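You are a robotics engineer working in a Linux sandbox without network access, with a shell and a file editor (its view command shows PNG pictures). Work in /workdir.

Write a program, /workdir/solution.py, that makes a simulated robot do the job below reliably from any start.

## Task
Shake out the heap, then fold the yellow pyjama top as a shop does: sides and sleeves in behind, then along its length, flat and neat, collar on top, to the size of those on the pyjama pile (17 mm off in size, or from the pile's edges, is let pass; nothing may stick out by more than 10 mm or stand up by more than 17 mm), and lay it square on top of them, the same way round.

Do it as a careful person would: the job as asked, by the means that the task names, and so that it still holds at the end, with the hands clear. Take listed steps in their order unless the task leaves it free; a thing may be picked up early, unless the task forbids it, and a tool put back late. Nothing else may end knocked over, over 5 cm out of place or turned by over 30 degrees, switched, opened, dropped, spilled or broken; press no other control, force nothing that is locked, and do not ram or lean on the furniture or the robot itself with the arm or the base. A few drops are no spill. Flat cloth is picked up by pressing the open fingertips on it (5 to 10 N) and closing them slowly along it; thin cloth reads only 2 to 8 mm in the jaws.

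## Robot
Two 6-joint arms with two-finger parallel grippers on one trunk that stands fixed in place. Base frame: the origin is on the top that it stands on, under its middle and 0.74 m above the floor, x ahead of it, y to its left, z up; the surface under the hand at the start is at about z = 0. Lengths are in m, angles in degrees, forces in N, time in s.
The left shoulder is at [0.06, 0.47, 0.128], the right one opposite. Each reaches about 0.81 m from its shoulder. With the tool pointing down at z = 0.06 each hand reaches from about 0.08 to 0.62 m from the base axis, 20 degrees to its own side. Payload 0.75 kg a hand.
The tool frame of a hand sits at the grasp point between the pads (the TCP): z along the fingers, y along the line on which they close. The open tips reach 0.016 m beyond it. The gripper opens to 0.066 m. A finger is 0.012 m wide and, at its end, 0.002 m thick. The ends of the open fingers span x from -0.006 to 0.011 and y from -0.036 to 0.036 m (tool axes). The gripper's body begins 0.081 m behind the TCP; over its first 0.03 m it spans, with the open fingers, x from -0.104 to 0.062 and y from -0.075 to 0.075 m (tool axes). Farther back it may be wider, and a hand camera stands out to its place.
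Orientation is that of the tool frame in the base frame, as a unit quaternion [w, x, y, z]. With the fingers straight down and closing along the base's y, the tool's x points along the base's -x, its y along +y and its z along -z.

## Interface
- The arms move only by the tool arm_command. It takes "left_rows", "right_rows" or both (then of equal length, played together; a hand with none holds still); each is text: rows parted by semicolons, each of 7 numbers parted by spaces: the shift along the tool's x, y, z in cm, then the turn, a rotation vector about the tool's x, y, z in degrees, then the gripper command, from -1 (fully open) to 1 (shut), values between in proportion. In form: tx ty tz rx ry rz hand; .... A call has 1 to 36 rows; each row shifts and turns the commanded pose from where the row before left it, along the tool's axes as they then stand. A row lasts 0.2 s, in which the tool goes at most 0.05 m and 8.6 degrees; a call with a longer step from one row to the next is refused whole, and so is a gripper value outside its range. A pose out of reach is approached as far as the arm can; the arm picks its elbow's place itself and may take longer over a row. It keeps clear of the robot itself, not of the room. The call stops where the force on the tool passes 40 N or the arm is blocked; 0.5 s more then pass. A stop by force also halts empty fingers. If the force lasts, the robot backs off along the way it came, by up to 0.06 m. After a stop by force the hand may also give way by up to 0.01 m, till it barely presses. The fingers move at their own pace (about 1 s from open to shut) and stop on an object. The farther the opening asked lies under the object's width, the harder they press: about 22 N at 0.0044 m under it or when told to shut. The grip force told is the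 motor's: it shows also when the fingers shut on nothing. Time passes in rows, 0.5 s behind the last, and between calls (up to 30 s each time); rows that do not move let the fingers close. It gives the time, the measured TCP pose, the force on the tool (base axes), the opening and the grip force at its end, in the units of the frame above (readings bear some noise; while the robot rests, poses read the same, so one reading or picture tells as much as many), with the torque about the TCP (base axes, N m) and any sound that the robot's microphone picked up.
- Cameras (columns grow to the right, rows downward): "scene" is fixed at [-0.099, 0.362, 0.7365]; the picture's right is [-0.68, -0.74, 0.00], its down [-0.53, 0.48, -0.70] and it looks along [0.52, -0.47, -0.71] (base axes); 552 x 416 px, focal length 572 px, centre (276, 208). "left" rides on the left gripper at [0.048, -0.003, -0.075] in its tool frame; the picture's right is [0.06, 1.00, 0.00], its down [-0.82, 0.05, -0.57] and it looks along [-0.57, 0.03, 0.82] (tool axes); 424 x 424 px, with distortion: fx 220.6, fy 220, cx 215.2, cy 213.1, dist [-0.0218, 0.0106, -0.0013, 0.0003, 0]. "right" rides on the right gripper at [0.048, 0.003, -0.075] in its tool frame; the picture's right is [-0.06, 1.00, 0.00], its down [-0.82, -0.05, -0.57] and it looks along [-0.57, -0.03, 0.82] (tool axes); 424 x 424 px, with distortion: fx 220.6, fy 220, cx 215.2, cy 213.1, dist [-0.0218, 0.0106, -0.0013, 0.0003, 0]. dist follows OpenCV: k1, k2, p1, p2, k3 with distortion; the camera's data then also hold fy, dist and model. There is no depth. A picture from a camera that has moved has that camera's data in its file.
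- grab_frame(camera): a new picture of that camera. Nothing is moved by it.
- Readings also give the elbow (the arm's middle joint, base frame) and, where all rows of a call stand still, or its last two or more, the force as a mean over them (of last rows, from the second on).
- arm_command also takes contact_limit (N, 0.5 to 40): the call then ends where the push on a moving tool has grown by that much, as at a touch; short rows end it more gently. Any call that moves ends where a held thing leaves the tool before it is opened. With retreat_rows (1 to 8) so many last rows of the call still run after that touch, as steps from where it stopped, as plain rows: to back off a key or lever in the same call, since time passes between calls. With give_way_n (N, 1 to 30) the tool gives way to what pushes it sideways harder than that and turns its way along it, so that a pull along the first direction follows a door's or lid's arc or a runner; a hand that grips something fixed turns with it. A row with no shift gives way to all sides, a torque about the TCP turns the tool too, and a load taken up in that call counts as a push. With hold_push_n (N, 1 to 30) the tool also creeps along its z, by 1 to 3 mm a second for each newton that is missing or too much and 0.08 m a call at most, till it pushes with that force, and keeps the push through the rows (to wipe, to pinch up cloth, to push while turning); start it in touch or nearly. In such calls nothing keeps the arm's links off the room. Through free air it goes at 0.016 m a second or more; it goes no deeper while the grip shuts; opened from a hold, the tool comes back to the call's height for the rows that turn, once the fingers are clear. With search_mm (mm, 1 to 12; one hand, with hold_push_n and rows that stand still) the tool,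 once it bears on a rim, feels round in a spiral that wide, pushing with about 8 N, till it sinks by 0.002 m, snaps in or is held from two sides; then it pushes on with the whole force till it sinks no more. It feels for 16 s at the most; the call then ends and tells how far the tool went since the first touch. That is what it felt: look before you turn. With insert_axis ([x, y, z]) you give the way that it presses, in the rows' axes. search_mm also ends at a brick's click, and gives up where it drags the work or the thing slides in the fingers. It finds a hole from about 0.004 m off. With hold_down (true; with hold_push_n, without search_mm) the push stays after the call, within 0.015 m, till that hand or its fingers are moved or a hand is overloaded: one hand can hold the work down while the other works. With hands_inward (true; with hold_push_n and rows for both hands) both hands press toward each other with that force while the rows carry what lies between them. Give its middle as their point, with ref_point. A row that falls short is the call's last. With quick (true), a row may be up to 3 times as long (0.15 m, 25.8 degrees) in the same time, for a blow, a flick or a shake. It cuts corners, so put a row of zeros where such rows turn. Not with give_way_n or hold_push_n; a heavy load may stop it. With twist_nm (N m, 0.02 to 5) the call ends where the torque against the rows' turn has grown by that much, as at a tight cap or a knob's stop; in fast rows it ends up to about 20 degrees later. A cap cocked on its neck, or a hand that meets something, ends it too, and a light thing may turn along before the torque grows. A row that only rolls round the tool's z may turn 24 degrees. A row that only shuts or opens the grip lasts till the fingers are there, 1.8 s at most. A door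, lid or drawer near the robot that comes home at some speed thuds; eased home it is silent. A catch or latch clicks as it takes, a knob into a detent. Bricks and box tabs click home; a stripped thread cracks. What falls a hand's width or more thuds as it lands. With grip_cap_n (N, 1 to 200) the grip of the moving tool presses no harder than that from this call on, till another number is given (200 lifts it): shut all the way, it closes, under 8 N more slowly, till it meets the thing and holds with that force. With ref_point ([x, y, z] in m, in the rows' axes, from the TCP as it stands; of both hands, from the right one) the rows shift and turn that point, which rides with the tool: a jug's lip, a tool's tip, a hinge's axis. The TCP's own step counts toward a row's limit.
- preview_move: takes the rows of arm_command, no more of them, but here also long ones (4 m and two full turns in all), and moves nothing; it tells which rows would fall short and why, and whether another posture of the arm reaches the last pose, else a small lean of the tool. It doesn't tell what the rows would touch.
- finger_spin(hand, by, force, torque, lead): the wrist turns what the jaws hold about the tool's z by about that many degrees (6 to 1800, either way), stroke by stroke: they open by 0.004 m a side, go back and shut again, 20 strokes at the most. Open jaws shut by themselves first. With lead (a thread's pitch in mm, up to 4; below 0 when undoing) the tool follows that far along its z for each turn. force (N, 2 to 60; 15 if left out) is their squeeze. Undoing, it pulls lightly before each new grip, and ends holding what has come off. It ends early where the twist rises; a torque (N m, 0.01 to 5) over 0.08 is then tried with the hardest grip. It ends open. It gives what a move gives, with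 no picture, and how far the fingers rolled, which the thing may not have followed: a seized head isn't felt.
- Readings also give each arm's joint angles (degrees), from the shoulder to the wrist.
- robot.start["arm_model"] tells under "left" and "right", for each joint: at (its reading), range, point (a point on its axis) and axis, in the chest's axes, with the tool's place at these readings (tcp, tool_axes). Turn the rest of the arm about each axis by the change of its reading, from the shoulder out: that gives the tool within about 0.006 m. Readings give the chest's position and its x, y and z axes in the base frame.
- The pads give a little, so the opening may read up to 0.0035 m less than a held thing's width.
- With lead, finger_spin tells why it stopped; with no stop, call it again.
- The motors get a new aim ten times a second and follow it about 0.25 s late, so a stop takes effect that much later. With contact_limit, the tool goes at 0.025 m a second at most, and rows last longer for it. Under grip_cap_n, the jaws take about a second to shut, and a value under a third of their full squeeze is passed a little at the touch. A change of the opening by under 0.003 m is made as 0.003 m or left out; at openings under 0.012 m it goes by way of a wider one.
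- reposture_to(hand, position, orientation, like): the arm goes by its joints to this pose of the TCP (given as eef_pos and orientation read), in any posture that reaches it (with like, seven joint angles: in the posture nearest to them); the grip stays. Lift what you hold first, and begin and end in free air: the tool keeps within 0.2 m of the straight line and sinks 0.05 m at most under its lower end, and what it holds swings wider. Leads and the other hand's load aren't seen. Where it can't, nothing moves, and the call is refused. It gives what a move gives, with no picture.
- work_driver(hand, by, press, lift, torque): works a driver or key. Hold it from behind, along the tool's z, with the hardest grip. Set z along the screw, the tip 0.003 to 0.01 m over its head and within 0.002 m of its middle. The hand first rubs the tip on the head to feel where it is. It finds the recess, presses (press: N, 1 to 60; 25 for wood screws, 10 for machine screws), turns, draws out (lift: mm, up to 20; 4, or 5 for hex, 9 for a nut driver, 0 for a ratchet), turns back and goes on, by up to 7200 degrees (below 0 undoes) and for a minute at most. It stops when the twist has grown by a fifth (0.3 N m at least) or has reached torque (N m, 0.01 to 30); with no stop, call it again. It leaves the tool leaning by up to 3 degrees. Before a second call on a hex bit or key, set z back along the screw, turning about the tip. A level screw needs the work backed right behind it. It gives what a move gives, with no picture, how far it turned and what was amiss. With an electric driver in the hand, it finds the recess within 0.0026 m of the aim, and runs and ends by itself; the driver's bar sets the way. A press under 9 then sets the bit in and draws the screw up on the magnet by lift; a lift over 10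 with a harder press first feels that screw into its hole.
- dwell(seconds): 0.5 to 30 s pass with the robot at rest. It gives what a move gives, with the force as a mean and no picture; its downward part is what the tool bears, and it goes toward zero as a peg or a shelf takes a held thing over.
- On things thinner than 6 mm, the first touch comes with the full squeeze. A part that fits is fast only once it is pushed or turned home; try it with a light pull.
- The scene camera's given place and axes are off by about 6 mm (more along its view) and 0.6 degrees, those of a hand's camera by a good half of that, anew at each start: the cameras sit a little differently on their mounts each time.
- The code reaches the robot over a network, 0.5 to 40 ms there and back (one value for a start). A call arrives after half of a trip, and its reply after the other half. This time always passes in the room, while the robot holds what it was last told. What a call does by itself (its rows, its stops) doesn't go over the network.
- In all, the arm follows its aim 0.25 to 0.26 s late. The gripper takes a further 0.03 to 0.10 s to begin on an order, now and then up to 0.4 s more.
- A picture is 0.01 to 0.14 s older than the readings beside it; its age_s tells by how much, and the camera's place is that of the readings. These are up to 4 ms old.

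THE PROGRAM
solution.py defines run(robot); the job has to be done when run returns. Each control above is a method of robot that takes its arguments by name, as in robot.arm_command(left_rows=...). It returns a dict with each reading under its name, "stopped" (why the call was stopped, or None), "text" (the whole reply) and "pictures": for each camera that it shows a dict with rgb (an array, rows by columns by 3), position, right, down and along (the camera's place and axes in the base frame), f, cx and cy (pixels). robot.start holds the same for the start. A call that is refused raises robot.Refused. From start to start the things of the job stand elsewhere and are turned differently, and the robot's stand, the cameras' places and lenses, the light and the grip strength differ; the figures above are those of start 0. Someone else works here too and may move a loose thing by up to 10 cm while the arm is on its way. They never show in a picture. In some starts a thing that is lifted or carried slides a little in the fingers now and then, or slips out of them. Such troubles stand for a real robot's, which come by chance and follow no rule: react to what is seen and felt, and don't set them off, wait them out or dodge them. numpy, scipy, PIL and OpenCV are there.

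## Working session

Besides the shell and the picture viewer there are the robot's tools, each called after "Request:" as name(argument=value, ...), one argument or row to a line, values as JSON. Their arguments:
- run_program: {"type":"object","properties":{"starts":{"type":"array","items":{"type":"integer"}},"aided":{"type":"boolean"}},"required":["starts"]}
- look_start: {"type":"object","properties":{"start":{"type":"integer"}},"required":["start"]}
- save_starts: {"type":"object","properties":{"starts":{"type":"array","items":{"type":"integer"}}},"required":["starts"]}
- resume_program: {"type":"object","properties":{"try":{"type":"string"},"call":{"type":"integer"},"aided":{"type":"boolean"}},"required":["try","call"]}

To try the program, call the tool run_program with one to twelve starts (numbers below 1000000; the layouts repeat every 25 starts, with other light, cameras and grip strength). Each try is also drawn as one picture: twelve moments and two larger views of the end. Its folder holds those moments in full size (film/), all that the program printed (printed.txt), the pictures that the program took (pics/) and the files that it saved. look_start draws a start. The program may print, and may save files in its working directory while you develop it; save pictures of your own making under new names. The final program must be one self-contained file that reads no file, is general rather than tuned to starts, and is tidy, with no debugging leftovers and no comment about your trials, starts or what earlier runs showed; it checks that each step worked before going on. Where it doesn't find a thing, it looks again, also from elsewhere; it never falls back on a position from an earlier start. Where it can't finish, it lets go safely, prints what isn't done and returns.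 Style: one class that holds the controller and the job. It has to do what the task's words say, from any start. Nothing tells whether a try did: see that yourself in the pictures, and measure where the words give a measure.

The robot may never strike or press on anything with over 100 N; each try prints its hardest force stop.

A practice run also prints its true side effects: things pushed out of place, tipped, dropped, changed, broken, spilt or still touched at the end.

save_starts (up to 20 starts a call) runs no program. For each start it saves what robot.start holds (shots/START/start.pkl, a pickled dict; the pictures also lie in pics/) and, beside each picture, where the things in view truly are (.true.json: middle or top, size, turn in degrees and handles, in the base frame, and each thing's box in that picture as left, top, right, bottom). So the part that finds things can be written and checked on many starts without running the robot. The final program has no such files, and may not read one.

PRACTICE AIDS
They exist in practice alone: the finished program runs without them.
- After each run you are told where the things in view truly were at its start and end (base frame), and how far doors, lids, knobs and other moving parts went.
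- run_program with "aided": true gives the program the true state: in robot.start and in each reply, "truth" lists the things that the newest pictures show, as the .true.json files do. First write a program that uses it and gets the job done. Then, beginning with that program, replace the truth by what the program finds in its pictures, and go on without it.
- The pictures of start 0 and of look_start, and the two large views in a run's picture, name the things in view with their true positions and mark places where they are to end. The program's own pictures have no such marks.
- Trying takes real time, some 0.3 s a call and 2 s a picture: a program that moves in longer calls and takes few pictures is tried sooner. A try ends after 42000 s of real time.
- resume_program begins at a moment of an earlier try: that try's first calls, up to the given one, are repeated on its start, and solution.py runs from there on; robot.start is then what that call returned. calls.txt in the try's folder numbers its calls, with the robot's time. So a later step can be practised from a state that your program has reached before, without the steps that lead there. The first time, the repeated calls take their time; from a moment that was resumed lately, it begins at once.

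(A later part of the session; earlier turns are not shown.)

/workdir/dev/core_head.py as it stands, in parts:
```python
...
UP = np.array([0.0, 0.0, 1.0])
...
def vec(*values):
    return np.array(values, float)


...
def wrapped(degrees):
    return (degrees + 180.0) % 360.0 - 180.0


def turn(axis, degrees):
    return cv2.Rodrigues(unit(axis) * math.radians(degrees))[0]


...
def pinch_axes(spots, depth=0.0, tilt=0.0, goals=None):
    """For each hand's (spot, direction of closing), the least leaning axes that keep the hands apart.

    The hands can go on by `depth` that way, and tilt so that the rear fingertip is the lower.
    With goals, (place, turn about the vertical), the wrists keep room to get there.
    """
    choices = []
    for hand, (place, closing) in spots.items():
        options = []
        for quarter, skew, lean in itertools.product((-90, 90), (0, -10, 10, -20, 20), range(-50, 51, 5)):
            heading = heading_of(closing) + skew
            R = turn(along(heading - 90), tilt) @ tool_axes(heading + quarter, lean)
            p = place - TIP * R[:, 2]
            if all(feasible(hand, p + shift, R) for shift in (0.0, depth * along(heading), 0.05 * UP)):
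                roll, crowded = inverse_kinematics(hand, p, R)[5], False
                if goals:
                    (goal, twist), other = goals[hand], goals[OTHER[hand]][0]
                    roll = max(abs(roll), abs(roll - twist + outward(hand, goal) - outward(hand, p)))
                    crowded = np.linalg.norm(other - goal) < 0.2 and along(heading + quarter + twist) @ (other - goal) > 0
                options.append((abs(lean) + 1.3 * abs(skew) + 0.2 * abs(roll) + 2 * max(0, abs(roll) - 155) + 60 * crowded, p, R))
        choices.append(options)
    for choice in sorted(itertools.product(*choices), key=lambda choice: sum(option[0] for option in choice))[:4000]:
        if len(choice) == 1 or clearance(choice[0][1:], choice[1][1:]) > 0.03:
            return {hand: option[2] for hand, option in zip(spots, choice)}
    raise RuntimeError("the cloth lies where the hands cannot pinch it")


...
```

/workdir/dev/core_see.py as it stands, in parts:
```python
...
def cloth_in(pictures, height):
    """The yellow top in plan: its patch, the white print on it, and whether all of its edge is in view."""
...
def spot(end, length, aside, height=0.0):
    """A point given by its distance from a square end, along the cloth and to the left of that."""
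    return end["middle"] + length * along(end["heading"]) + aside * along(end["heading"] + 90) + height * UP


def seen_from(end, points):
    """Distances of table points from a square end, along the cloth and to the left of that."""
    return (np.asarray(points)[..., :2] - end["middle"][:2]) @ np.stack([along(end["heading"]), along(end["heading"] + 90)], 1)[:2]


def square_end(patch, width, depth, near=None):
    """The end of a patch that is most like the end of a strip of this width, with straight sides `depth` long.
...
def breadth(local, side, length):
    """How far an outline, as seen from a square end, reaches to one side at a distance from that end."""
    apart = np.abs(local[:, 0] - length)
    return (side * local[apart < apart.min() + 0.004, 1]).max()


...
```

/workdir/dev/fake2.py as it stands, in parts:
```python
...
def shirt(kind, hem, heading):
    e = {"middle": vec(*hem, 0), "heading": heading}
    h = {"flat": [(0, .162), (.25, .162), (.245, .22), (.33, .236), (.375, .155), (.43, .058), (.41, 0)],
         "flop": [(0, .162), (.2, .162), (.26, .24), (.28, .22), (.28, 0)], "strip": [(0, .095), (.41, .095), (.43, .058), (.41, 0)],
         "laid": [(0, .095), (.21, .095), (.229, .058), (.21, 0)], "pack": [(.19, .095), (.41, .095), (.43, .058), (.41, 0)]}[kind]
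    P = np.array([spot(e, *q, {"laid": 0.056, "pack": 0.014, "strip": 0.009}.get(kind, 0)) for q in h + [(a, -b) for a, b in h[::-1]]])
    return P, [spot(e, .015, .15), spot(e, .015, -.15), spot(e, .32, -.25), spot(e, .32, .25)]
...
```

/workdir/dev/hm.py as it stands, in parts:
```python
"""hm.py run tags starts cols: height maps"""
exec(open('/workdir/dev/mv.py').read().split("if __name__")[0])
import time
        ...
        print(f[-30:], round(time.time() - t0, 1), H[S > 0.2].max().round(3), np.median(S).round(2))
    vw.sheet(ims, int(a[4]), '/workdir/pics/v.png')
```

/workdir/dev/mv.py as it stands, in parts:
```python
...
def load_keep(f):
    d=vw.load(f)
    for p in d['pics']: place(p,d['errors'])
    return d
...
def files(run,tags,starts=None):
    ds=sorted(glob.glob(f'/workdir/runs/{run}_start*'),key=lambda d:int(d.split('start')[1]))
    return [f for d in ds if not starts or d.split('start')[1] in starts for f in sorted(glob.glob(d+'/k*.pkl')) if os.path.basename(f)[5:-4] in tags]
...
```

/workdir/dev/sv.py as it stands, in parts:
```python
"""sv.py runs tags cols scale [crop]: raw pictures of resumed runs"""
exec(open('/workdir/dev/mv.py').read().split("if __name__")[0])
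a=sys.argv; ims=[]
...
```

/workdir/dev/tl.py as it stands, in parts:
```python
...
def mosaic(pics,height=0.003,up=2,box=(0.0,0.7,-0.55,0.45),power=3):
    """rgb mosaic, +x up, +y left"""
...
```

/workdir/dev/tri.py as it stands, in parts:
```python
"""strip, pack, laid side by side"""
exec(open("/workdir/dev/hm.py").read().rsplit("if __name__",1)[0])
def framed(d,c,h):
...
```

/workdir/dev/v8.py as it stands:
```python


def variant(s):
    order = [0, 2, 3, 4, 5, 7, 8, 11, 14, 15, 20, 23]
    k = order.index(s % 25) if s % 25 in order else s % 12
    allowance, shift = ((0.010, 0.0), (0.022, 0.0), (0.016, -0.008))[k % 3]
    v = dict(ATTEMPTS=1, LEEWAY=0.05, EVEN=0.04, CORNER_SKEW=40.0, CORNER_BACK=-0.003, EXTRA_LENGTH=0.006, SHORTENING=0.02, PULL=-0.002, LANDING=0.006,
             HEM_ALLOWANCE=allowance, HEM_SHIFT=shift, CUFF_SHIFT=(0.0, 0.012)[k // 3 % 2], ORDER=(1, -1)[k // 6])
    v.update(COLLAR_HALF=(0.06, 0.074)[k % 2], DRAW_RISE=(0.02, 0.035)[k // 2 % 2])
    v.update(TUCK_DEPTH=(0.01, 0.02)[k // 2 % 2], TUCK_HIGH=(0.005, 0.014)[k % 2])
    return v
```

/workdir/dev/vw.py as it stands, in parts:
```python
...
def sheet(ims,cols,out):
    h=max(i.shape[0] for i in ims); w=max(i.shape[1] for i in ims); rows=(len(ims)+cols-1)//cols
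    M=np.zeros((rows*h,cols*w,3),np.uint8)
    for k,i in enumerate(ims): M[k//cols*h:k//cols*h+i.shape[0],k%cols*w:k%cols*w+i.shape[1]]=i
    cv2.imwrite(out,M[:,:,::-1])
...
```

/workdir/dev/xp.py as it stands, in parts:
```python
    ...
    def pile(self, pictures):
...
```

```bash
cd /workdir/dev; sed -i 's/(0, -10, 10, -20, 20), range(-50, 51, 5))/(0, -10, 10, -20, 20, -35, 35), range(-50, 51, 5))/' core_head.py; ./mk devrun.py v8.py; cd ..; python3 dev/fake2.py 4 20 23 2>&1 | cut -c1-200; grep -B3 -A6 "PINCH draw_out" /tmp/fk_start4/log.txt | cut -c1-220 | tail -22
```

```text
done
4 real 10
sim time 403 releases 10
done
20 real 10
sim time 407 releases 10
done
23 real 9
sim time 408 releases 10
[346.8 9 #321]    3  l [ 0.49  -0.007  0.073] e[-0. -0. -0.] F[-0.5, -0.4, -0.3] g0.0379995 r [ 0.571 -0.129  0.073] e[0. 0. 0.] F[1.0, -0.4, 0.7] g0.0379995 
[347.9 9 #322]    3  l [ 0.49  -0.007  0.048] e[-0. -0. -0.] F[-0.5, -0.4, -0.3] g0.0379995 
[351.0 9 #323]    13 {'hold_push_n': 7.0, 'insert_axis': [0.3943, 0.1077, 0.9126]} l [ 0.474 -0.018  0.039] e[-0.  0. -8.] F[-0.5, -0.4, -0.3] g0.004 
[351.0 9 #323] PINCH draw_out left 0.004
[352.1 9 #324]    3  r [ 0.571 -0.129  0.048] e[0. 0. 0.] F[1.0, -0.4, 0.7] g0.0379995 
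[355.2 9 #325]    13 {'hold_push_n': 7.0, 'insert_axis': [-0.5579, 0.0718, 0.8268]} r [ 0.552 -0.128  0.039] e[ 0.  0. -8.] F[1.0, -0.4, 0.7] g0.004 
[355.2 9 #325] PINCH draw_out right 0.004
[356.9 9 #326]    6  l [ 0.482 -0.006  0.054] e[-0.  0.  0.] F[-0.5, -0.4, -0.3] g0.004 r [ 0.568 -0.137  0.054] e[ 0.  0. -0.] F[1.0, -0.4, 0.7] g0.004 
[356.9 9 #329] KEEP 20 g_draw_ {'neck': [0, 0, 1], 'top_z': 0, 'own_corners': 0} PILES {}
[358.7 9 #330]    6  l [0.501 0.006 0.174] e[-0.  0.  0.] F[-0.5, -0.4, -0.3] g0.0300003 r [ 0.586 -0.125  0.174] e[ 0.  0. -0.] F[1.0, -0.4, 0.7] g0.0300003 
[362.4 9 #331]    16  l [ 0.368 -0.006  0.228] e[-0.  0.  0.] F[-0.5, -0.4, -0.3] g0.066 r [ 0.368 -0.245  0.228] e[ 0.  0. -0.] F[1.0, -0.4, 0.7] g0.066 
[365.6 9 #336]    3  l [ 0.413 -0.01   0.23 ] e[-0. -0. -0.] F[-0.5, -0.4, -0.3] g0.066 r [ 0.413 -0.241  0.23 ] e[0. 0. 0.] F[1.0, -0.4, 0.7] g0.066 
[366.6 9 #339]    2  l [ 0.452 -0.001  0.231] e[-0.  0.  0.] F[-0.5, -0.4, -0.3] g0.066 r [ 0.458 -0.243  0.229] e[0. 0. 0.] F[1.0, -0.4, 0.7] g0.066 
```

Request:
run_program(
  starts=[50,52,53,54,55,57,58,61,64,65,70,73],
  aided=true,
)

```text
start 50: the program ran to its end; ended at 594 s after 405 calls; force stops 0; side effects: none; picture: runs/026_start50/film.png
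truly, at the start (base frame, m): yellow pyjama top middle [0.288, 0.057, 0.032], its own corners (two of the hem, then the upper outer ends) [[0.209, 0.053, 0.001], [0.281, 0.062, 0.001], [0.337, -0.041, 0.001], [0.233, 0.134, 0.001]], the middle of its top edge [0.372, 0.035, 0.005], 20% lying open; folded pyjama top middle [0.374, -0.37, 0.031], turned -88.0 degrees; folded pyjama top middle [0.384, -0.365, 0.01], turned -91.0 degrees
truly, at the end (base frame, m): yellow pyjama top middle [0.371, -0.381, 0.054], its own corners (two of the hem, then the upper outer ends) [[0.47, -0.353, 0.051], [0.474, -0.423, 0.053], [0.391, -0.352, 0.052], [0.358, -0.425, 0.046]], the middle of its top edge [0.477, -0.369, 0.052], 27% lying open; folded pyjama top middle [0.394, -0.378, 0.01], turned -91.0 degrees
done
50 real 3554

start 52: the program did not end by itself; ended at 75 s after 82 calls; force stops 0; side effects: none; picture: runs/026_start52/film.png
truly, at the start (base frame, m): yellow pyjama top middle [0.282, 0.039, 0.032], its own corners (two of the hem, then the upper outer ends) [[0.361, 0.044, 0.001], [0.289, 0.035, 0.001], [0.233, 0.137, 0.001], [0.337, -0.038, 0.001]], the middle of its top edge [0.198, 0.061, 0.005], 20% lying open; folded pyjama top middle [0.385, -0.43, 0.031], turned -69.0 degrees
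truly, at the end (base frame, m): yellow pyjama top middle [0.282, 0.039, 0.032], its own corners (two of the hem, then the upper outer ends) [[0.361, 0.044, 0.001], [0.289, 0.035, 0.001], [0.233, 0.137, 0.001], [0.337, -0.038, 0.001]], the middle of its top edge [0.198, 0.061, 0.005], 20% lying open; folded pyjama top middle [0.385, -0.43, 0.031], turned -69.0 degrees; folded pyjama top middle [0.393, -0.422, 0.01], turned -71.0 degrees

start 53: the program ran to its end; ended at 597 s after 404 calls; force stops 0; side effects: none; picture: runs/026_start53/film.png
truly, at the start (base frame, m): yellow pyjama top middle [0.288, 0.057, 0.032], its own corners (two of the hem, then the upper outer ends) [[0.209, 0.053, 0.001], [0.281, 0.062, 0.001], [0.337, -0.041, 0.001], [0.233, 0.134, 0.001]], the middle of its top edge [0.372, 0.035, 0.005], 20% lying open; folded pyjama top middle [0.266, -0.358, 0.031], turned -59.0 degrees; folded pyjama top middle [0.271, -0.353, 0.01], turned -61.0 degrees
truly, at the end (base frame, m): yellow pyjama top middle [0.257, -0.382, 0.057], its own corners (two of the hem, then the upper outer ends) [[0.323, -0.344, 0.055], [0.327, -0.383, 0.056], [0.276, -0.333, 0.062], [0.298, -0.409, 0.065]], the middle of its top edge [0.362, -0.321, 0.043], 26% lying open; folded pyjama top middle [0.285, -0.373, 0.01], turned -65.0 degrees
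done
53 real 3359

start 54: the program ran to its end; ended at 534 s after 427 calls; force stops 0; side effects: none; picture: runs/026_start54/film.png
truly, at the start (base frame, m): yellow pyjama top middle [0.288, 0.057, 0.032], its own corners (two of the hem, then the upper outer ends) [[0.209, 0.053, 0.001], [0.281, 0.062, 0.001], [0.337, -0.041, 0.001], [0.233, 0.134, 0.001]], the middle of its top edge [0.372, 0.035, 0.005], 20% lying open; folded pyjama top middle [0.458, -0.412, 0.031], turned -117.0 degrees; folded pyjama top middle [0.467, -0.408, 0.01], turned -119.0 degrees
truly, at the end (base frame, m): yellow pyjama top middle [0.448, -0.396, 0.054], its own corners (two of the hem, then the upper outer ends) [[0.501, -0.424, 0.05], [0.491, -0.458, 0.048], [0.498, -0.38, 0.055], [0.452, -0.424, 0.046]], the middle of its top edge [0.567, -0.436, 0.043], 28% lying open; folded pyjama top middle [0.451, -0.419, 0.031], turned -125.0 degrees; folded pyjama top middle [0.456, -0.416, 0.01], turned -125.0 degrees
While laying the top on the pile, the fingers get no hold on the cloth.
done
54 real 3429

start 55: the program ran to its end; ended at 495 s after 384 calls; force stops 0; side effects: none; picture: runs/026_start55/film.png
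truly, at the start (base frame, m): yellow pyjama top middle [0.282, 0.039, 0.032], its own corners (two of the hem, then the upper outer ends) [[0.361, 0.043, 0.001], [0.289, 0.034, 0.001], [0.233, 0.137, 0.001], [0.337, -0.038, 0.001]], the middle of its top edge [0.198, 0.061, 0.005], 20% lying open; folded pyjama top middle [0.359, -0.411, 0.031], turned -77.0 degrees; folded pyjama top middle [0.369, -0.399, 0.01], turned -80.0 degrees
truly, at the end (base frame, m): yellow pyjama top middle [0.352, -0.422, 0.055], its own corners (two of the hem, then the upper outer ends) [[0.443, -0.393, 0.053], [0.438, -0.44, 0.053], [0.363, -0.38, 0.062], [0.366, -0.469, 0.053]], the middle of its top edge [0.458, -0.391, 0.045], 27% lying open; folded pyjama top middle [0.368, -0.418, 0.031], turned -80.0 degrees; folded pyjama top middle [0.38, -0.411, 0.01], turned -80.0 degrees
failed the top's front does not show
55 real 3162

start 57: the program ran to its end; ended at 679 s after 493 calls; force stops 0; side effects: none; picture: runs/026_start57/film.png
truly, at the start (base frame, m): yellow pyjama top middle [0.288, 0.057, 0.032], its own corners (two of the hem, then the upper outer ends) [[0.209, 0.053, 0.001], [0.281, 0.062, 0.001], [0.337, -0.041, 0.001], [0.233, 0.134, 0.001]], the middle of its top edge [0.372, 0.035, 0.005], 20% lying open; folded pyjama top middle [0.347, -0.354, 0.031], turned -61.0 degrees; folded pyjama top middle [0.353, -0.349, 0.01], turned -64.0 degrees
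truly, at the end (base frame, m): yellow pyjama top middle [0.337, -0.377, 0.059], its own corners (two of the hem, then the upper outer ends) [[0.341, -0.341, 0.055], [0.374, -0.36, 0.055], [0.369, -0.296, 0.047], [0.384, -0.396, 0.051]], the middle of its top edge [0.439, -0.302, 0.043], 27% lying open; folded pyjama top middle [0.355, -0.363, 0.031], turned -69.0 degrees; folded pyjama top middle [0.364, -0.364, 0.01], turned -66.0 degrees
done
57 real 3951

start 58: the program ran to its end; ended at 711 s after 523 calls; force stops 0; side effects: none; picture: runs/026_start58/film.png
truly, at the start (base frame, m): yellow pyjama top middle [0.282, 0.039, 0.032], its own corners (two of the hem, then the upper outer ends) [[0.361, 0.043, 0.001], [0.289, 0.034, 0.001], [0.233, 0.137, 0.001], [0.337, -0.038, 0.001]], the middle of its top edge [0.198, 0.061, 0.005], 20% lying open
truly, at the end (base frame, m): yellow pyjama top middle [0.426, -0.426, 0.058], its own corners (two of the hem, then the upper outer ends) [[0.506, -0.403, 0.045], [0.462, -0.468, 0.048], [0.422, -0.373, 0.074], [0.444, -0.462, 0.052]], the middle of its top edge [0.528, -0.448, 0.049], 25% lying open; folded pyjama top middle [0.451, -0.417, 0.031], turned -95.0 degrees; folded pyjama top middle [0.461, -0.424, 0.01], turned -93.0 degrees
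While folding the top, the fingers get no hold on the cloth.
done
58 real 4221

start 61: the program ran to its end; ended at 300 s after 238 calls; force stops 0; side effects: none; picture: runs/026_start61/film.png
truly, at the start (base frame, m): yellow pyjama top middle [0.282, 0.039, 0.032], its own corners (two of the hem, then the upper outer ends) [[0.361, 0.044, 0.001], [0.289, 0.035, 0.001], [0.233, 0.137, 0.001], [0.337, -0.038, 0.001]], the middle of its top edge [0.198, 0.061, 0.005], 20% lying open; folded pyjama top middle [0.462, -0.45, 0.031], turned -87.0 degrees; folded pyjama top middle [0.473, -0.445, 0.01], turned -90.0 degrees
truly, at the end (base frame, m): yellow pyjama top middle [0.332, 0.042, 0.009], its own corners (two of the hem, then the upper outer ends) [[0.544, 0.062, 0.01], [0.545, 0.028, 0.009], [0.236, 0.084, 0.015], [0.22, 0.01, 0.025]], the middle of its top edge [0.131, 0.044, 0.002], 50% lying open; folded pyjama top middle [0.462, -0.45, 0.031], turned -87.0 degrees; folded pyjama top middle [0.473, -0.445, 0.01], turned -90.0 degrees
failed the sides have not come to lie straight
61 real 1702

start 64: the program ran to its end; ended at 374 s after 296 calls; force stops 0; side effects: none; picture: runs/026_start64/film.png
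truly, at the start (base frame, m): yellow pyjama top middle [0.288, 0.057, 0.032], its own corners (two of the hem, then the upper outer ends) [[0.209, 0.053, 0.001], [0.281, 0.062, 0.001], [0.337, -0.041, 0.001], [0.233, 0.134, 0.001]], the middle of its top edge [0.372, 0.035, 0.005], 20% lying open; folded pyjama top middle [0.287, -0.399, 0.031], turned -70.0 degrees; folded pyjama top middle [0.295, -0.389, 0.01], turned -72.0 degrees
truly, at the end (base frame, m): yellow pyjama top middle [0.342, 0.042, 0.009], its own corners (two of the hem, then the upper outer ends) [[0.556, 0.054, 0.008], [0.548, 0.05, 0.007], [0.238, 0.081, 0.016], [0.247, -0.007, 0.022]], the middle of its top edge [0.143, 0.032, 0.002], 47% lying open; folded pyjama top middle [0.287, -0.399, 0.031], turned -70.0 degrees; folded pyjama top middle [0.295, -0.389, 0.01], turned -72.0 degrees
While folding the top, the fingers get no hold on the cloth.
failed the sides have not come to lie straight
64 real 2001

start 65: the program ran to its end; ended at 490 s after 392 calls; force stops 0; side effects: none; picture: runs/026_start65/film.png
truly, at the start (base frame, m): yellow pyjama top middle [0.288, 0.057, 0.032], its own corners (two of the hem, then the upper outer ends) [[0.209, 0.053, 0.001], [0.281, 0.062, 0.001], [0.337, -0.041, 0.001], [0.233, 0.134, 0.001]], the middle of its top edge [0.372, 0.035, 0.005], 20% lying open; folded pyjama top middle [0.39, -0.343, 0.031], turned -104.0 degrees; folded pyjama top middle [0.4, -0.343, 0.01], turned -106.0 degrees
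truly, at the end (base frame, m): yellow pyjama top middle [0.397, -0.362, 0.055], its own corners (two of the hem, then the upper outer ends) [[0.493, -0.367, 0.057], [0.471, -0.397, 0.052], [0.415, -0.33, 0.066], [0.408, -0.409, 0.055]], the middle of its top edge [0.501, -0.374, 0.055], 25% lying open; folded pyjama top middle [0.406, -0.365, 0.031], turned -106.0 degrees; folded pyjama top middle [0.416, -0.367, 0.01], turned -107.0 degrees
done
65 real 3135

start 70: the program ran to its end; ended at 356 s after 278 calls; force stops 0; side effects: none; picture: runs/026_start70/film.png
truly, at the start (base frame, m): yellow pyjama top middle [0.282, 0.039, 0.032], its own corners (two of the hem, then the upper outer ends) [[0.361, 0.044, 0.001], [0.289, 0.035, 0.001], [0.233, 0.137, 0.001], [0.337, -0.038, 0.001]], the middle of its top edge [0.198, 0.061, 0.005], 20% lying open; folded pyjama top middle [0.455, -0.344, 0.031], turned -118.0 degrees; folded pyjama top middle [0.464, -0.34, 0.01], turned -121.0 degrees
truly, at the end (base frame, m): yellow pyjama top middle [0.337, 0.051, 0.008], its own corners (two of the hem, then the upper outer ends) [[0.555, 0.064, 0.006], [0.55, 0.015, 0.009], [0.216, 0.075, 0.009], [0.223, 0.022, 0.028]], the middle of its top edge [0.138, 0.053, 0.002], 53% lying open; folded pyjama top middle [0.455, -0.344, 0.031], turned -118.0 degrees; folded pyjama top middle [0.464, -0.34, 0.01], turned -121.0 degrees
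While folding the top, the fingers get no hold on the cloth.
failed the sides have not come to lie straight
70 real 2009

start 73: the program ran to its end; ended at 402 s after 308 calls; force stops 0; side effects: none; picture: runs/026_start73/film.png
truly, at the start (base frame, m): yellow pyjama top middle [0.282, 0.039, 0.032], its own corners (two of the hem, then the upper outer ends) [[0.361, 0.044, 0.001], [0.289, 0.035, 0.001], [0.233, 0.137, 0.001], [0.337, -0.038, 0.001]], the middle of its top edge [0.198, 0.061, 0.005], 20% lying open; folded pyjama top middle [0.455, -0.416, 0.031], turned -113.0 degrees; folded pyjama top middle [0.464, -0.411, 0.01], turned -116.0 degrees
truly, at the end (base frame, m): yellow pyjama top middle [0.349, 0.061, 0.009], its own corners (two of the hem, then the upper outer ends) [[0.564, 0.084, 0.011], [0.56, 0.053, 0.007], [0.25, 0.084, 0.008], [0.243, 0.039, 0.021]], the middle of its top edge [0.15, 0.044, 0.003], 50% lying open; folded pyjama top middle [0.455, -0.416, 0.031], turned -113.0 degrees; folded pyjama top middle [0.464, -0.411, 0.01], turned -116.0 degrees
While folding the top, the fingers get no hold on the cloth.
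While folding the top, the fingers get no hold on the cloth.
failed the sides have not come to lie straight
73 real 2303
```

```bash
cd /workdir; ls runs/026_start52; tail -5 runs/026_start52/log.txt | cut -c1-250; cat runs/026_start52/printed.txt | tail; tail -4 runs/026_start52/calls.txt | cut -c1-250; for s in 50 52 53 54 55 57 58 61 64 65 70 73; do head -1 runs/026_start$s/log.txt | sed 's/.*\] //; s/.ATTEMPTS.*LANDING.: 0.006,//' | tr -d "'"; done
cat > dev/st.py <<'E'
"""strips in their own frame"""
exec(open("/workdir/dev/hm.py").read().rsplit("if __name__",1)[0])
def framed(d,c,h):
    R=turn(UP,-h); out=[]
    for p in d['pics']:
        q=dict(p); q['place']=R@(p['place']-vec(*c[:2],0)); q['view']=R@p['view']; out.append(q)
    return out
a=sys.argv; ims=[]
for dd in sorted(glob.glob(f'/workdir/runs/{a[1]}_start*'),key=lambda d:int(d.split('start')[1])):
    s=dd.split('start')[1]
    if a[2]!='all' and s not in a[2].split(','): continue
    fs=files(a[1],['strip'],[s])
    if not fs: continue
    st=load_keep(fs[0]); e=square_end(cloth_in(st['pics'],0.009)['patch'],0.18,0.3,180)
    if not e: continue
    m=mosaic(framed(st,spot(e,0.22,0),e['heading']),0.012,2,(-0.25,0.25,-0.125,0.125),power=5)[:500,:250].copy()
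    cv2.rectangle(m,(125-95,0),(125+95,499),(255,255,255),1); cv2.putText(m,s+(' z%.3f'%st['truth']['top_z'] if st['truth'] else ''),(34,14),0,0.5,(255,255,255),1); ims.append(m)
    print(s,[round(1000*(breadth(e['local'],1,u)+breadth(e['local'],-1,u))) for u in np.arange(0.02,0.4,0.04)],round(e['length'],3))
vw.sheet(ims,6,'/workdir/pics/v.png')
E
python3 dev/st.py 026 all
```

```text
calls.txt
film
film.png
k001_pile.pkl
k002_heap.pkl
k003_heap.pkl
log.txt
pics
printed.txt
solution.py
[71.4 100 #73] KEEP 2 heap {'centre': [0.282, 0.039, 0.032], 'corners': [[0.184, 0.083, 0.002], [0.353, -0.061, 0.004], [0.383, -0.012, 0.004], [0.234, 0.156, 0.008]], 'top_z': 0.111, 'own_corners': [[0.361, 0.044, 0.001], [0.289, 0.035, 0.001], [0.2
[73.2 102 #74]    5  l [0.201 0.177 0.227] e[ 4. -1. -3.] F[2.0, -3.2, 2.2] g0.0659 r [ 0.196 -0.089  0.227] e[-1.  0. -2.] F[1.3, 3.7, 2.0] g0.0659 
[74.4 104 #77]    3  l [0.256 0.174 0.229] e[-2.  0. -2.] F[2.8, -3.4, 1.6] g0.0659 r [ 0.257 -0.084  0.225] e[-1.  2. -6.] F[2.6, 4.4, 0.9] g0.0659 
[75.4 106 #80]    2  l [0.317 0.178 0.233] e[-3.  2.  2.] F[-2.4, 2.2, -1.9] g0.0659 r [ 0.315 -0.09   0.235] e[-4. -3.  4.] F[-2.7, -3.0, -3.2] g0.0659 
[75.4 107 #82] KEEP 3 heap {'centre': [0.282, 0.039, 0.032], 'corners': [[0.184, 0.083, 0.002], [0.353, -0.061, 0.004], [0.383, -0.012, 0.004], [0.234, 0.156, 0.008]], 'top_z': 0.111, 'own_corners': [[0.361, 0.044, 0.001], [0.289, 0.035, 0.001], [0.2
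79 74.4 s grab_frame
80 75.4 s arm_command
81 75.4 s grab_frame
82 75.4 s grab_frame
50 { HEM_ALLOWANCE: 0.01, HEM_SHIFT: 0.0, CUFF_SHIFT: 0.0, ORDER: 1, COLLAR_HALF: 0.06, DRAW_RISE: 0.02, TUCK_DEPTH: 0.01, TUCK_HIGH: 0.005}
52 { HEM_ALLOWANCE: 0.022, HEM_SHIFT: 0.0, CUFF_SHIFT: 0.0, ORDER: 1, COLLAR_HALF: 0.074, DRAW_RISE: 0.02, TUCK_DEPTH: 0.01, TUCK_HIGH: 0.014}
53 { HEM_ALLOWANCE: 0.016, HEM_SHIFT: -0.008, CUFF_SHIFT: 0.0, ORDER: 1, COLLAR_HALF: 0.06, DRAW_RISE: 0.035, TUCK_DEPTH: 0.02, TUCK_HIGH: 0.005}
54 { HEM_ALLOWANCE: 0.01, HEM_SHIFT: 0.0, CUFF_SHIFT: 0.012, ORDER: 1, COLLAR_HALF: 0.074, DRAW_RISE: 0.035, TUCK_DEPTH: 0.02, TUCK_HIGH: 0.014}
55 { HEM_ALLOWANCE: 0.022, HEM_SHIFT: 0.0, CUFF_SHIFT: 0.012, ORDER: 1, COLLAR_HALF: 0.06, DRAW_RISE: 0.02, TUCK_DEPTH: 0.01, TUCK_HIGH: 0.005}
57 { HEM_ALLOWANCE: 0.016, HEM_SHIFT: -0.008, CUFF_SHIFT: 0.012, ORDER: 1, COLLAR_HALF: 0.074, DRAW_RISE: 0.02, TUCK_DEPTH: 0.01, TUCK_HIGH: 0.014}
58 { HEM_ALLOWANCE: 0.01, HEM_SHIFT: 0.0, CUFF_SHIFT: 0.0, ORDER: -1, COLLAR_HALF: 0.06, DRAW_RISE: 0.035, TUCK_DEPTH: 0.02, TUCK_HIGH: 0.005}
61 { HEM_ALLOWANCE: 0.022, HEM_SHIFT: 0.0, CUFF_SHIFT: 0.0, ORDER: -1, COLLAR_HALF: 0.074, DRAW_RISE: 0.035, TUCK_DEPTH: 0.02, TUCK_HIGH: 0.014}
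64 { HEM_ALLOWANCE: 0.016, HEM_SHIFT: -0.008, CUFF_SHIFT: 0.0, ORDER: -1, COLLAR_HALF: 0.06, DRAW_RISE: 0.02, TUCK_DEPTH: 0.01, TUCK_HIGH: 0.005}
65 { HEM_ALLOWANCE: 0.01, HEM_SHIFT: 0.0, CUFF_SHIFT: 0.012, ORDER: -1, COLLAR_HALF: 0.074, DRAW_RISE: 0.02, TUCK_DEPTH: 0.01, TUCK_HIGH: 0.014}
70 { HEM_ALLOWANCE: 0.022, HEM_SHIFT: 0.0, CUFF_SHIFT: 0.012, ORDER: -1, COLLAR_HALF: 0.06, DRAW_RISE: 0.035, TUCK_DEPTH: 0.02, TUCK_HIGH: 0.005}
73 { HEM_ALLOWANCE: 0.016, HEM_SHIFT: -0.008, CUFF_SHIFT: 0.012, ORDER: -1, COLLAR_HALF: 0.074, DRAW_RISE: 0.035, TUCK_DEPTH: 0.02, TUCK_HIGH: 0.014}
50 [180, 176, 178, 174, 174, 176, 176, 180, 182, 178] 0.438
53 [166, 169, 172, 166, 156, 154, 150, 168, 185, 191] 0.427
54 [162, 166, 168, 166, 172, 174, 176, 186, 194, 200] 0.433
55 [168, 170, 164, 164, 166, 166, 166, 168, 172, 174] 0.445
57 [162, 166, 164, 160, 154, 148, 158, 174, 184, 194] 0.422
58 [146, 148, 164, 176, 178, 178, 176, 178, 180, 172] 0.43
61 [132, 140, 156, 170, 178, 184, 188, 188, 188, 184] 0.442
64 [122, 134, 150, 166, 178, 182, 180, 180, 180, 174] 0.43
65 [161, 167, 171, 167, 165, 175, 173, 179, 181, 179] 0.426
70 [138, 156, 164, 172, 180, 186, 188, 194, 202, 204] 0.448
73 [148, 141, 155, 165, 171, 181, 183, 183, 187, 187] 0.449
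```

View /workdir/pics/v.png

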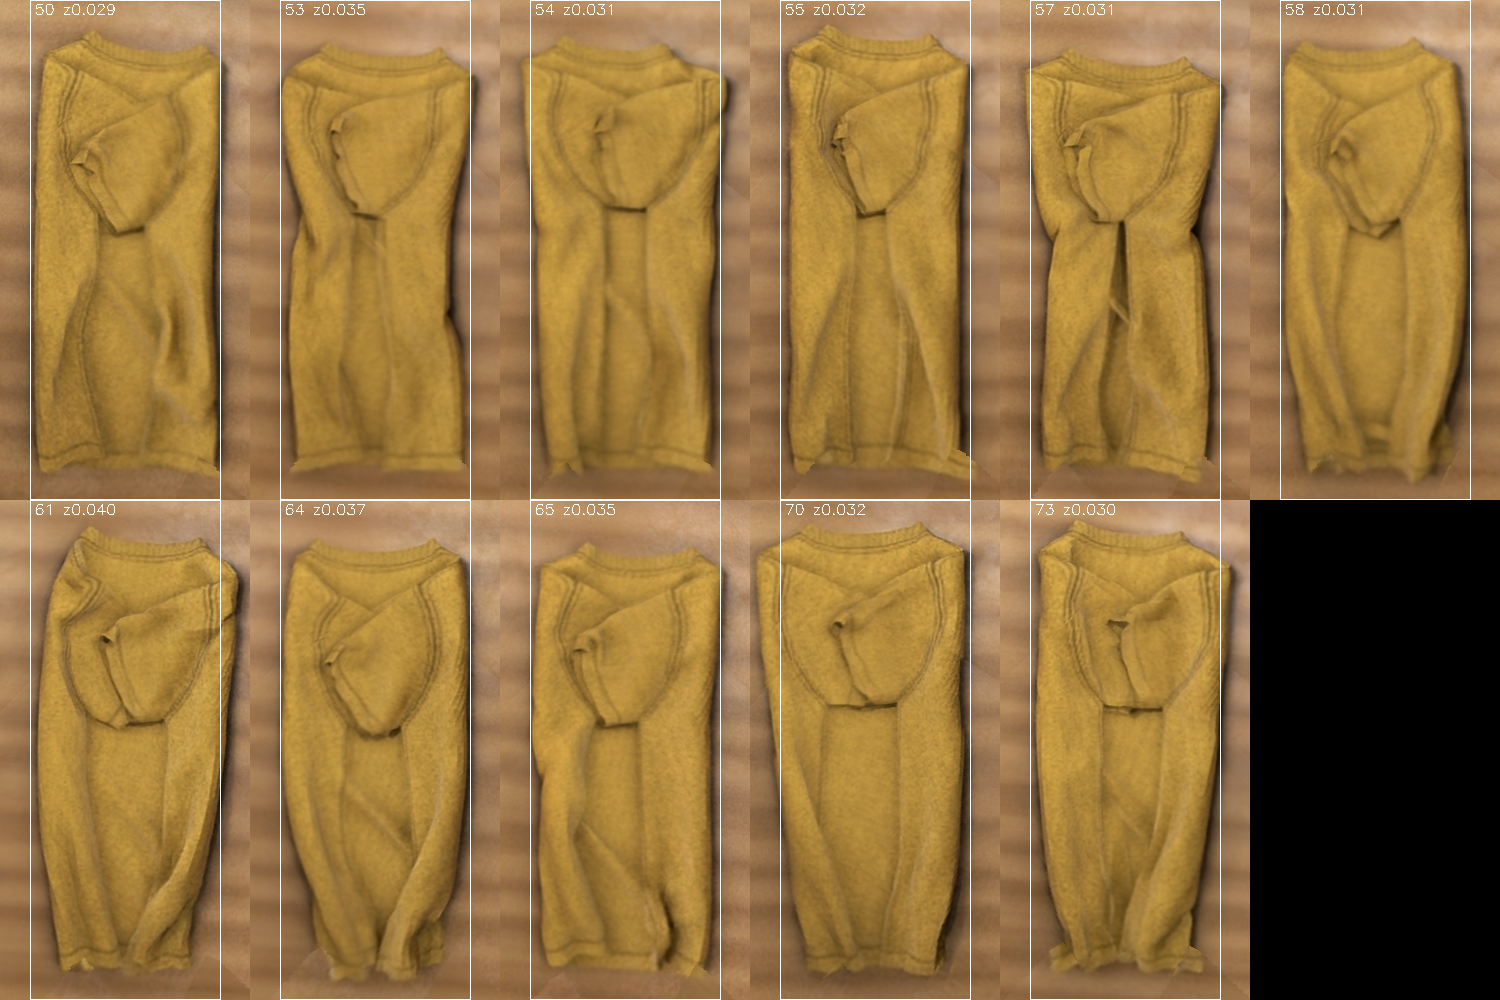

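```bash
cd /workdir; free -m; cat /sys/fs/cgroup/memory.max /sys/fs/cgroup/memory.peak /sys/fs/cgroup/memory.events 2>/dev/null; dmesg 2>/dev/null | tail -3; df -h /workdir | tail -1; cat runs/026_start52/printed.txt | wc; /usr/bin/time -v python3 dev/fake2.py 2 2>&1 | grep -E "Maximum res|done"; NOH=1 python3 dev/pv.py 026 laid all 6
```

```text
               total        used        free      shared  buff/cache   available
Mem:            3984         376        3431          13         417        3607
Swap:              0           0           0
/dev/vda        252G   12G   70G  15% /
      0       0       0
```

View /workdir/pics/v.png

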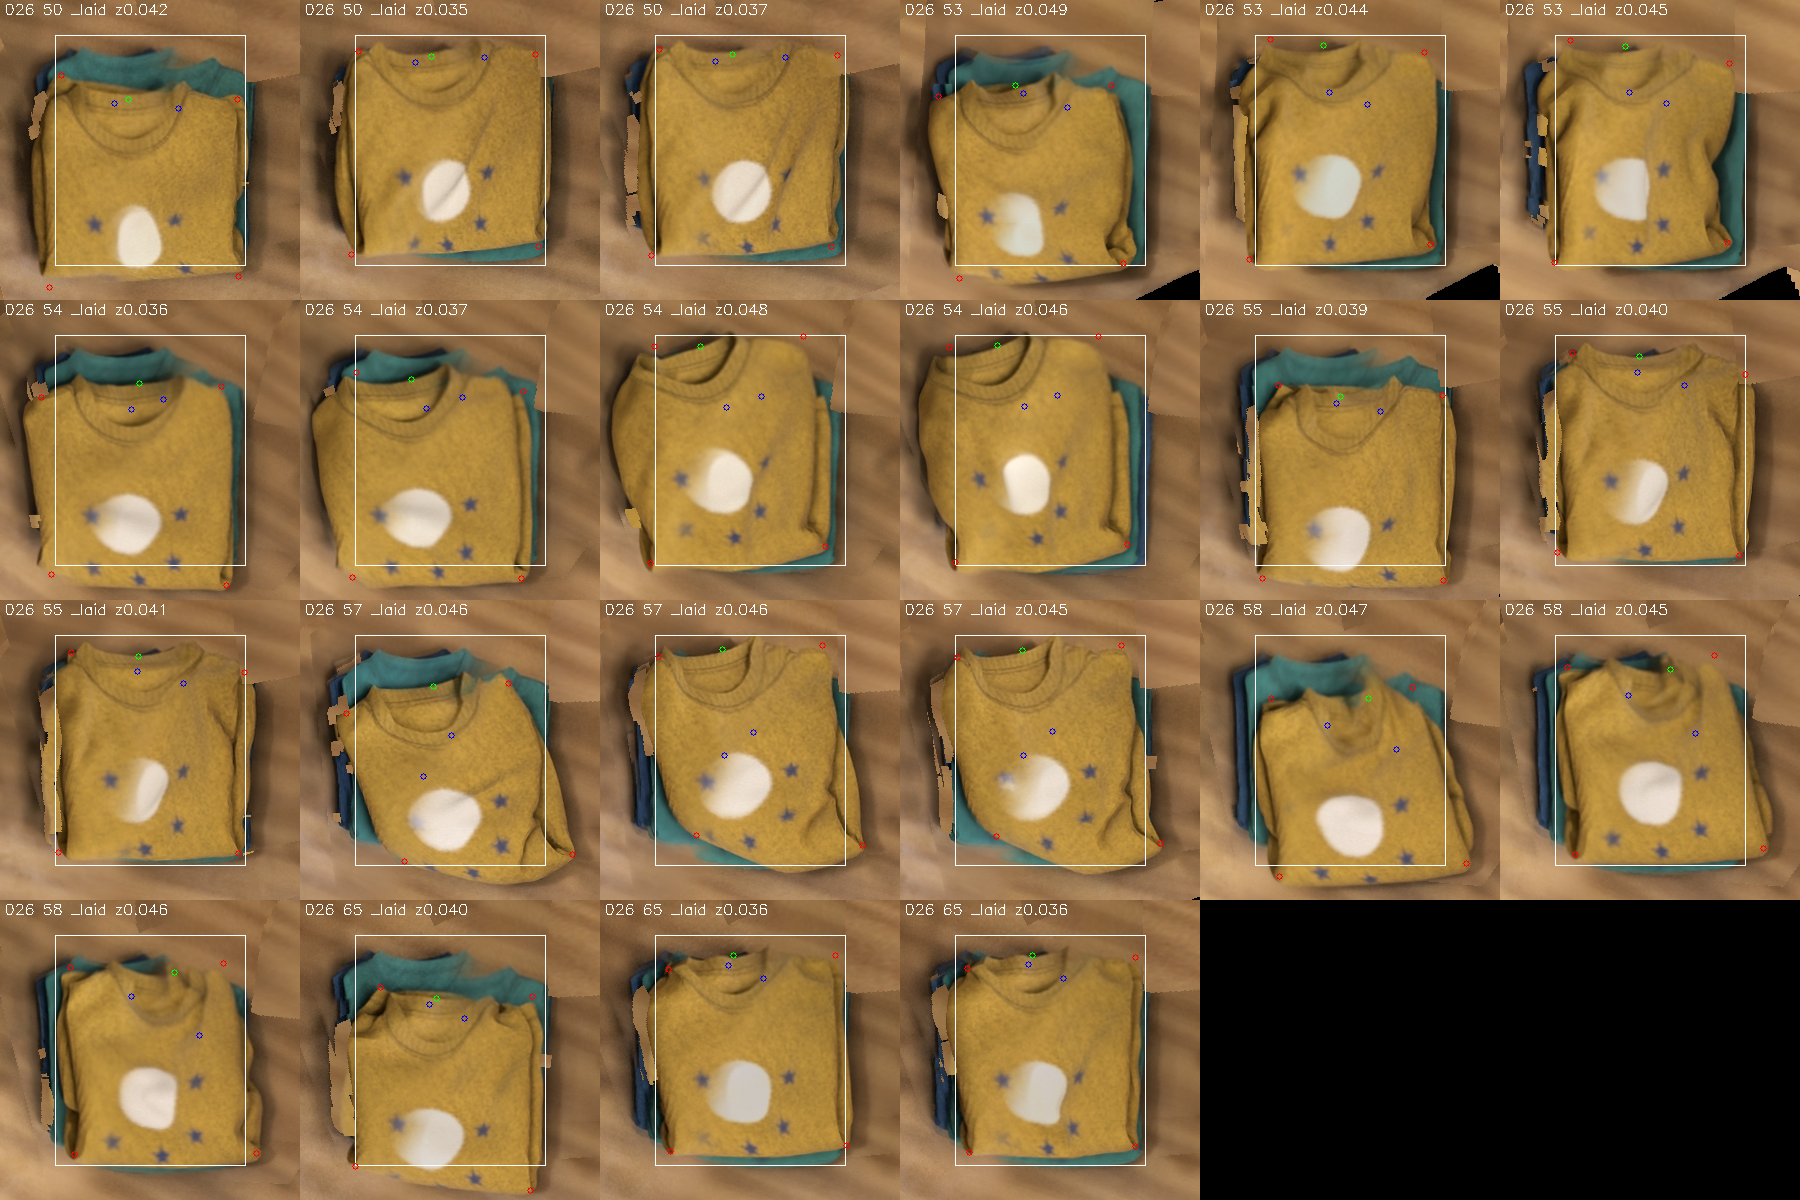

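```bash
cd /workdir; cat > dev/lays.py <<'E'
"""numbers of every lay on the pile"""
exec(open('/workdir/dev/mv.py').read().split("if __name__")[0])
import re
mm=lambda a:' '.join('%4d'%round(1000*x) for x in np.ravel(a))
for run in sys.argv[1].split(','):
 for dd in sorted(glob.glob(f'/workdir/runs/{run}_start*'),key=lambda d:int(d.split('start')[1])):
    L=open(dd+'/log.txt').read().split('\n'); done=set()
    for i,l in enumerate(L):
        m=re.search(r'KEEP (\d+) laid',l)
        if not m: continue
        g=[k for k in range(i) if 'g_lay_o' in L[k]]; ks=g[-1]
        if ks in done: continue
        done.add(ks)
        d=load_keep(glob.glob(dd+'/k%03d_*'%int(m[1]))[0]); est=d['pile']
        c,h=d['piles'][True] if d['piles'] else (est['middle'],est['heading']-90); pile=dict(middle=vec(*c[:2],0),heading=h+90,length=.229,width=.189)
        pk=eval([x for x in L[:i] if 'SEE_PACK' in x][-1].split('SEE_PACK ')[1].replace('array','np.array'))
        tips=lambda line:[np.array(t.split(),float) for t in re.findall(r' [lr] \[([^\]]*)\]',line)]
        end=[seen_from(pile,t) for t in tips(L[ks-1])]; over=tips(L[g[-2]-1])
        kp=[k for k in range(i) if 'PINCH lay_on' in L[k]][-2:]
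        held=[seen_from(pk,tips(L[k-1])[0]) for k in kp]
        t=d['truth']; C=seen_from(pile,np.array(t['corners'])); F=C[np.argsort(C[:,0])[:2]]; F=F[np.argsort(-F[:,1])]
        print(dd.split('start')[1],'L',mm(pk['length']),'held',mm(held),'dz',mm(over[0][2]-over[1][2]),'end',mm(end),'| est',mm(seen_from(pile,est['middle'])),'%3d'%wrapped(est['heading']-pile['heading']),'| fold u',mm(F[:,0]),'v',mm([F[:,1].mean(),np.ptp(F[:,1])]),'neck',mm(seen_from(pile,np.array(t['neck']))), 'hd %d'%pile['heading'])
E
python3 dev/lays.py 025,026; cat > /tmp/mem.py <<'E'
import resource,sys
sys.argv=['x','2']; exec(open('/workdir/dev/fake2.py').read()); print(resource.getrusage(resource.RUSAGE_SELF).ru_maxrss/1024,'MB')
E
python3 /tmp/mem.py
```

```text
25 L  231 held  177  -64  172   52 dz   -1 end   71   74   72  -59 | est    3    1   0 | fold u  -96 -115 v   11  189 neck   76   15 hd 9
25 L  233 held  171  -58  166   54 dz   -1 end   66   68   63  -60 | est    4   -1   0 | fold u  -97 -104 v   -2  190 neck   90    7 hd 15
27 L  229 held  161  -58  160   49 dz   -9 end   54   71   64  -53 | est    5    1   1 | fold u -104  -91 v    1  187 neck   84   27 hd 22
27 L  230 held  157  -58  155   50 dz   -5 end   52   68   53  -51 | est    4    2   1 | fold u  -94  -94 v    1  189 neck   90   29 hd 18
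28 L  229 held  162  -68  164   65 dz    0 end   57   76   59  -72 | est   -3   -1   0 | fold u  -95  -99 v   12  191 neck   92   15 hd 13
29 L  243 held  148  -66  146   61 dz    7 end   23   80   28  -62 | est   -8    4   0 | fold u -125 -108 v   -4  178 neck   22    2 hd 30
30 L  235 held  158  -57  158   58 dz   -5 end   49   67   55  -63 | est    2    1   0 | fold u -100  -96 v    3  199 neck  101   18 hd 14
30 L  241 held  148  -55  149   58 dz   -6 end   33   66   39  -64 | est    1    1   1 | fold u  -99  -94 v   -3  189 neck   57    1 hd 10
32 L  236 held  165  -72  156   62 dz   -9 end   49   82   43  -68 | est   -4    0   1 | fold u  -98  -97 v    9  187 neck   92   30 hd 25
32 L  239 held  159  -62  153   65 dz  -10 end   42   73   40  -73 | est   -4    0   1 | fold u  -99  -85 v  -14  190 neck   79   14 hd 25
33 L  227 held  164  -68  164   54 dz   -3 end   52   77   56  -57 | est   -7    1   0 | fold u  -91  -96 v    4  197 neck  101    9 hd 27
36 L  239 held  141  -64  143   66 dz   -1 end   29   71   32  -69 | est    1    0   0 | fold u  -75  -85 v    3  213 neck   95    4 hd 29
39 L  225 held  183  -50  174   62 dz   -5 end   73   52   69  -77 | est   -5   -4   0 | fold u -101  -80 v   10  190 neck   91    7 hd 2
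40 L  235 held  170  -70  172   57 dz   -2 end   53   85   60  -53 | est   -2    7   0 | fold u  -90  -88 v    7  213 neck   94   14 hd 23
48 L  242 held  156  -67  153   60 dz    5 end   37   76   36  -66 | est   -7   -1   0 | fold u -122 -101 v  -17  189 neck   63   14 hd 28
50 L  229 held  175  -66  169   62 dz   -1 end   34   72   33  -74 | est    3   -2   1 | fold u -138 -126 v    6  188 neck   51   21 hd 14
53 L  235 held  156  -78  153   63 dz  -10 end   16   88   18  -71 | est   -4   -2   0 | fold u -129 -114 v    9  164 neck   65   35 hd 20
54 L  233 held  165  -75  158   67 dz    5 end   23   88   19  -70 | est   -6    4   0 | fold u -124 -136 v   11  174 neck   67   10 hd 31
55 L  234 held  170  -69  173   62 dz   -7 end   28   74   32  -70 | est    0   -2   0 | fold u -129 -130 v   -3  181 neck   54    9 hd 14
57 L  237 held  150  -85  144   65 dz   -7 end   15   93   10  -77 | est   -4   -2   1 | fold u -111 -104 v  -38  168 neck   63   16 hd 20
58 L  236 held  149  -64  148   64 dz   -4 end    7   77    8  -70 | est  -10    1   1 | fold u -127 -114 v  -23  188 neck   51  -18 hd 26
65 L  223 held  168  -71  161   64 dz   -5 end   27   82   18  -73 | est   -3    2   0 | fold u -117 -140 v    7  176 neck   52   13 hd 20
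done
2 real 11
sim time 412 releases 10
534.66796875 MB
```

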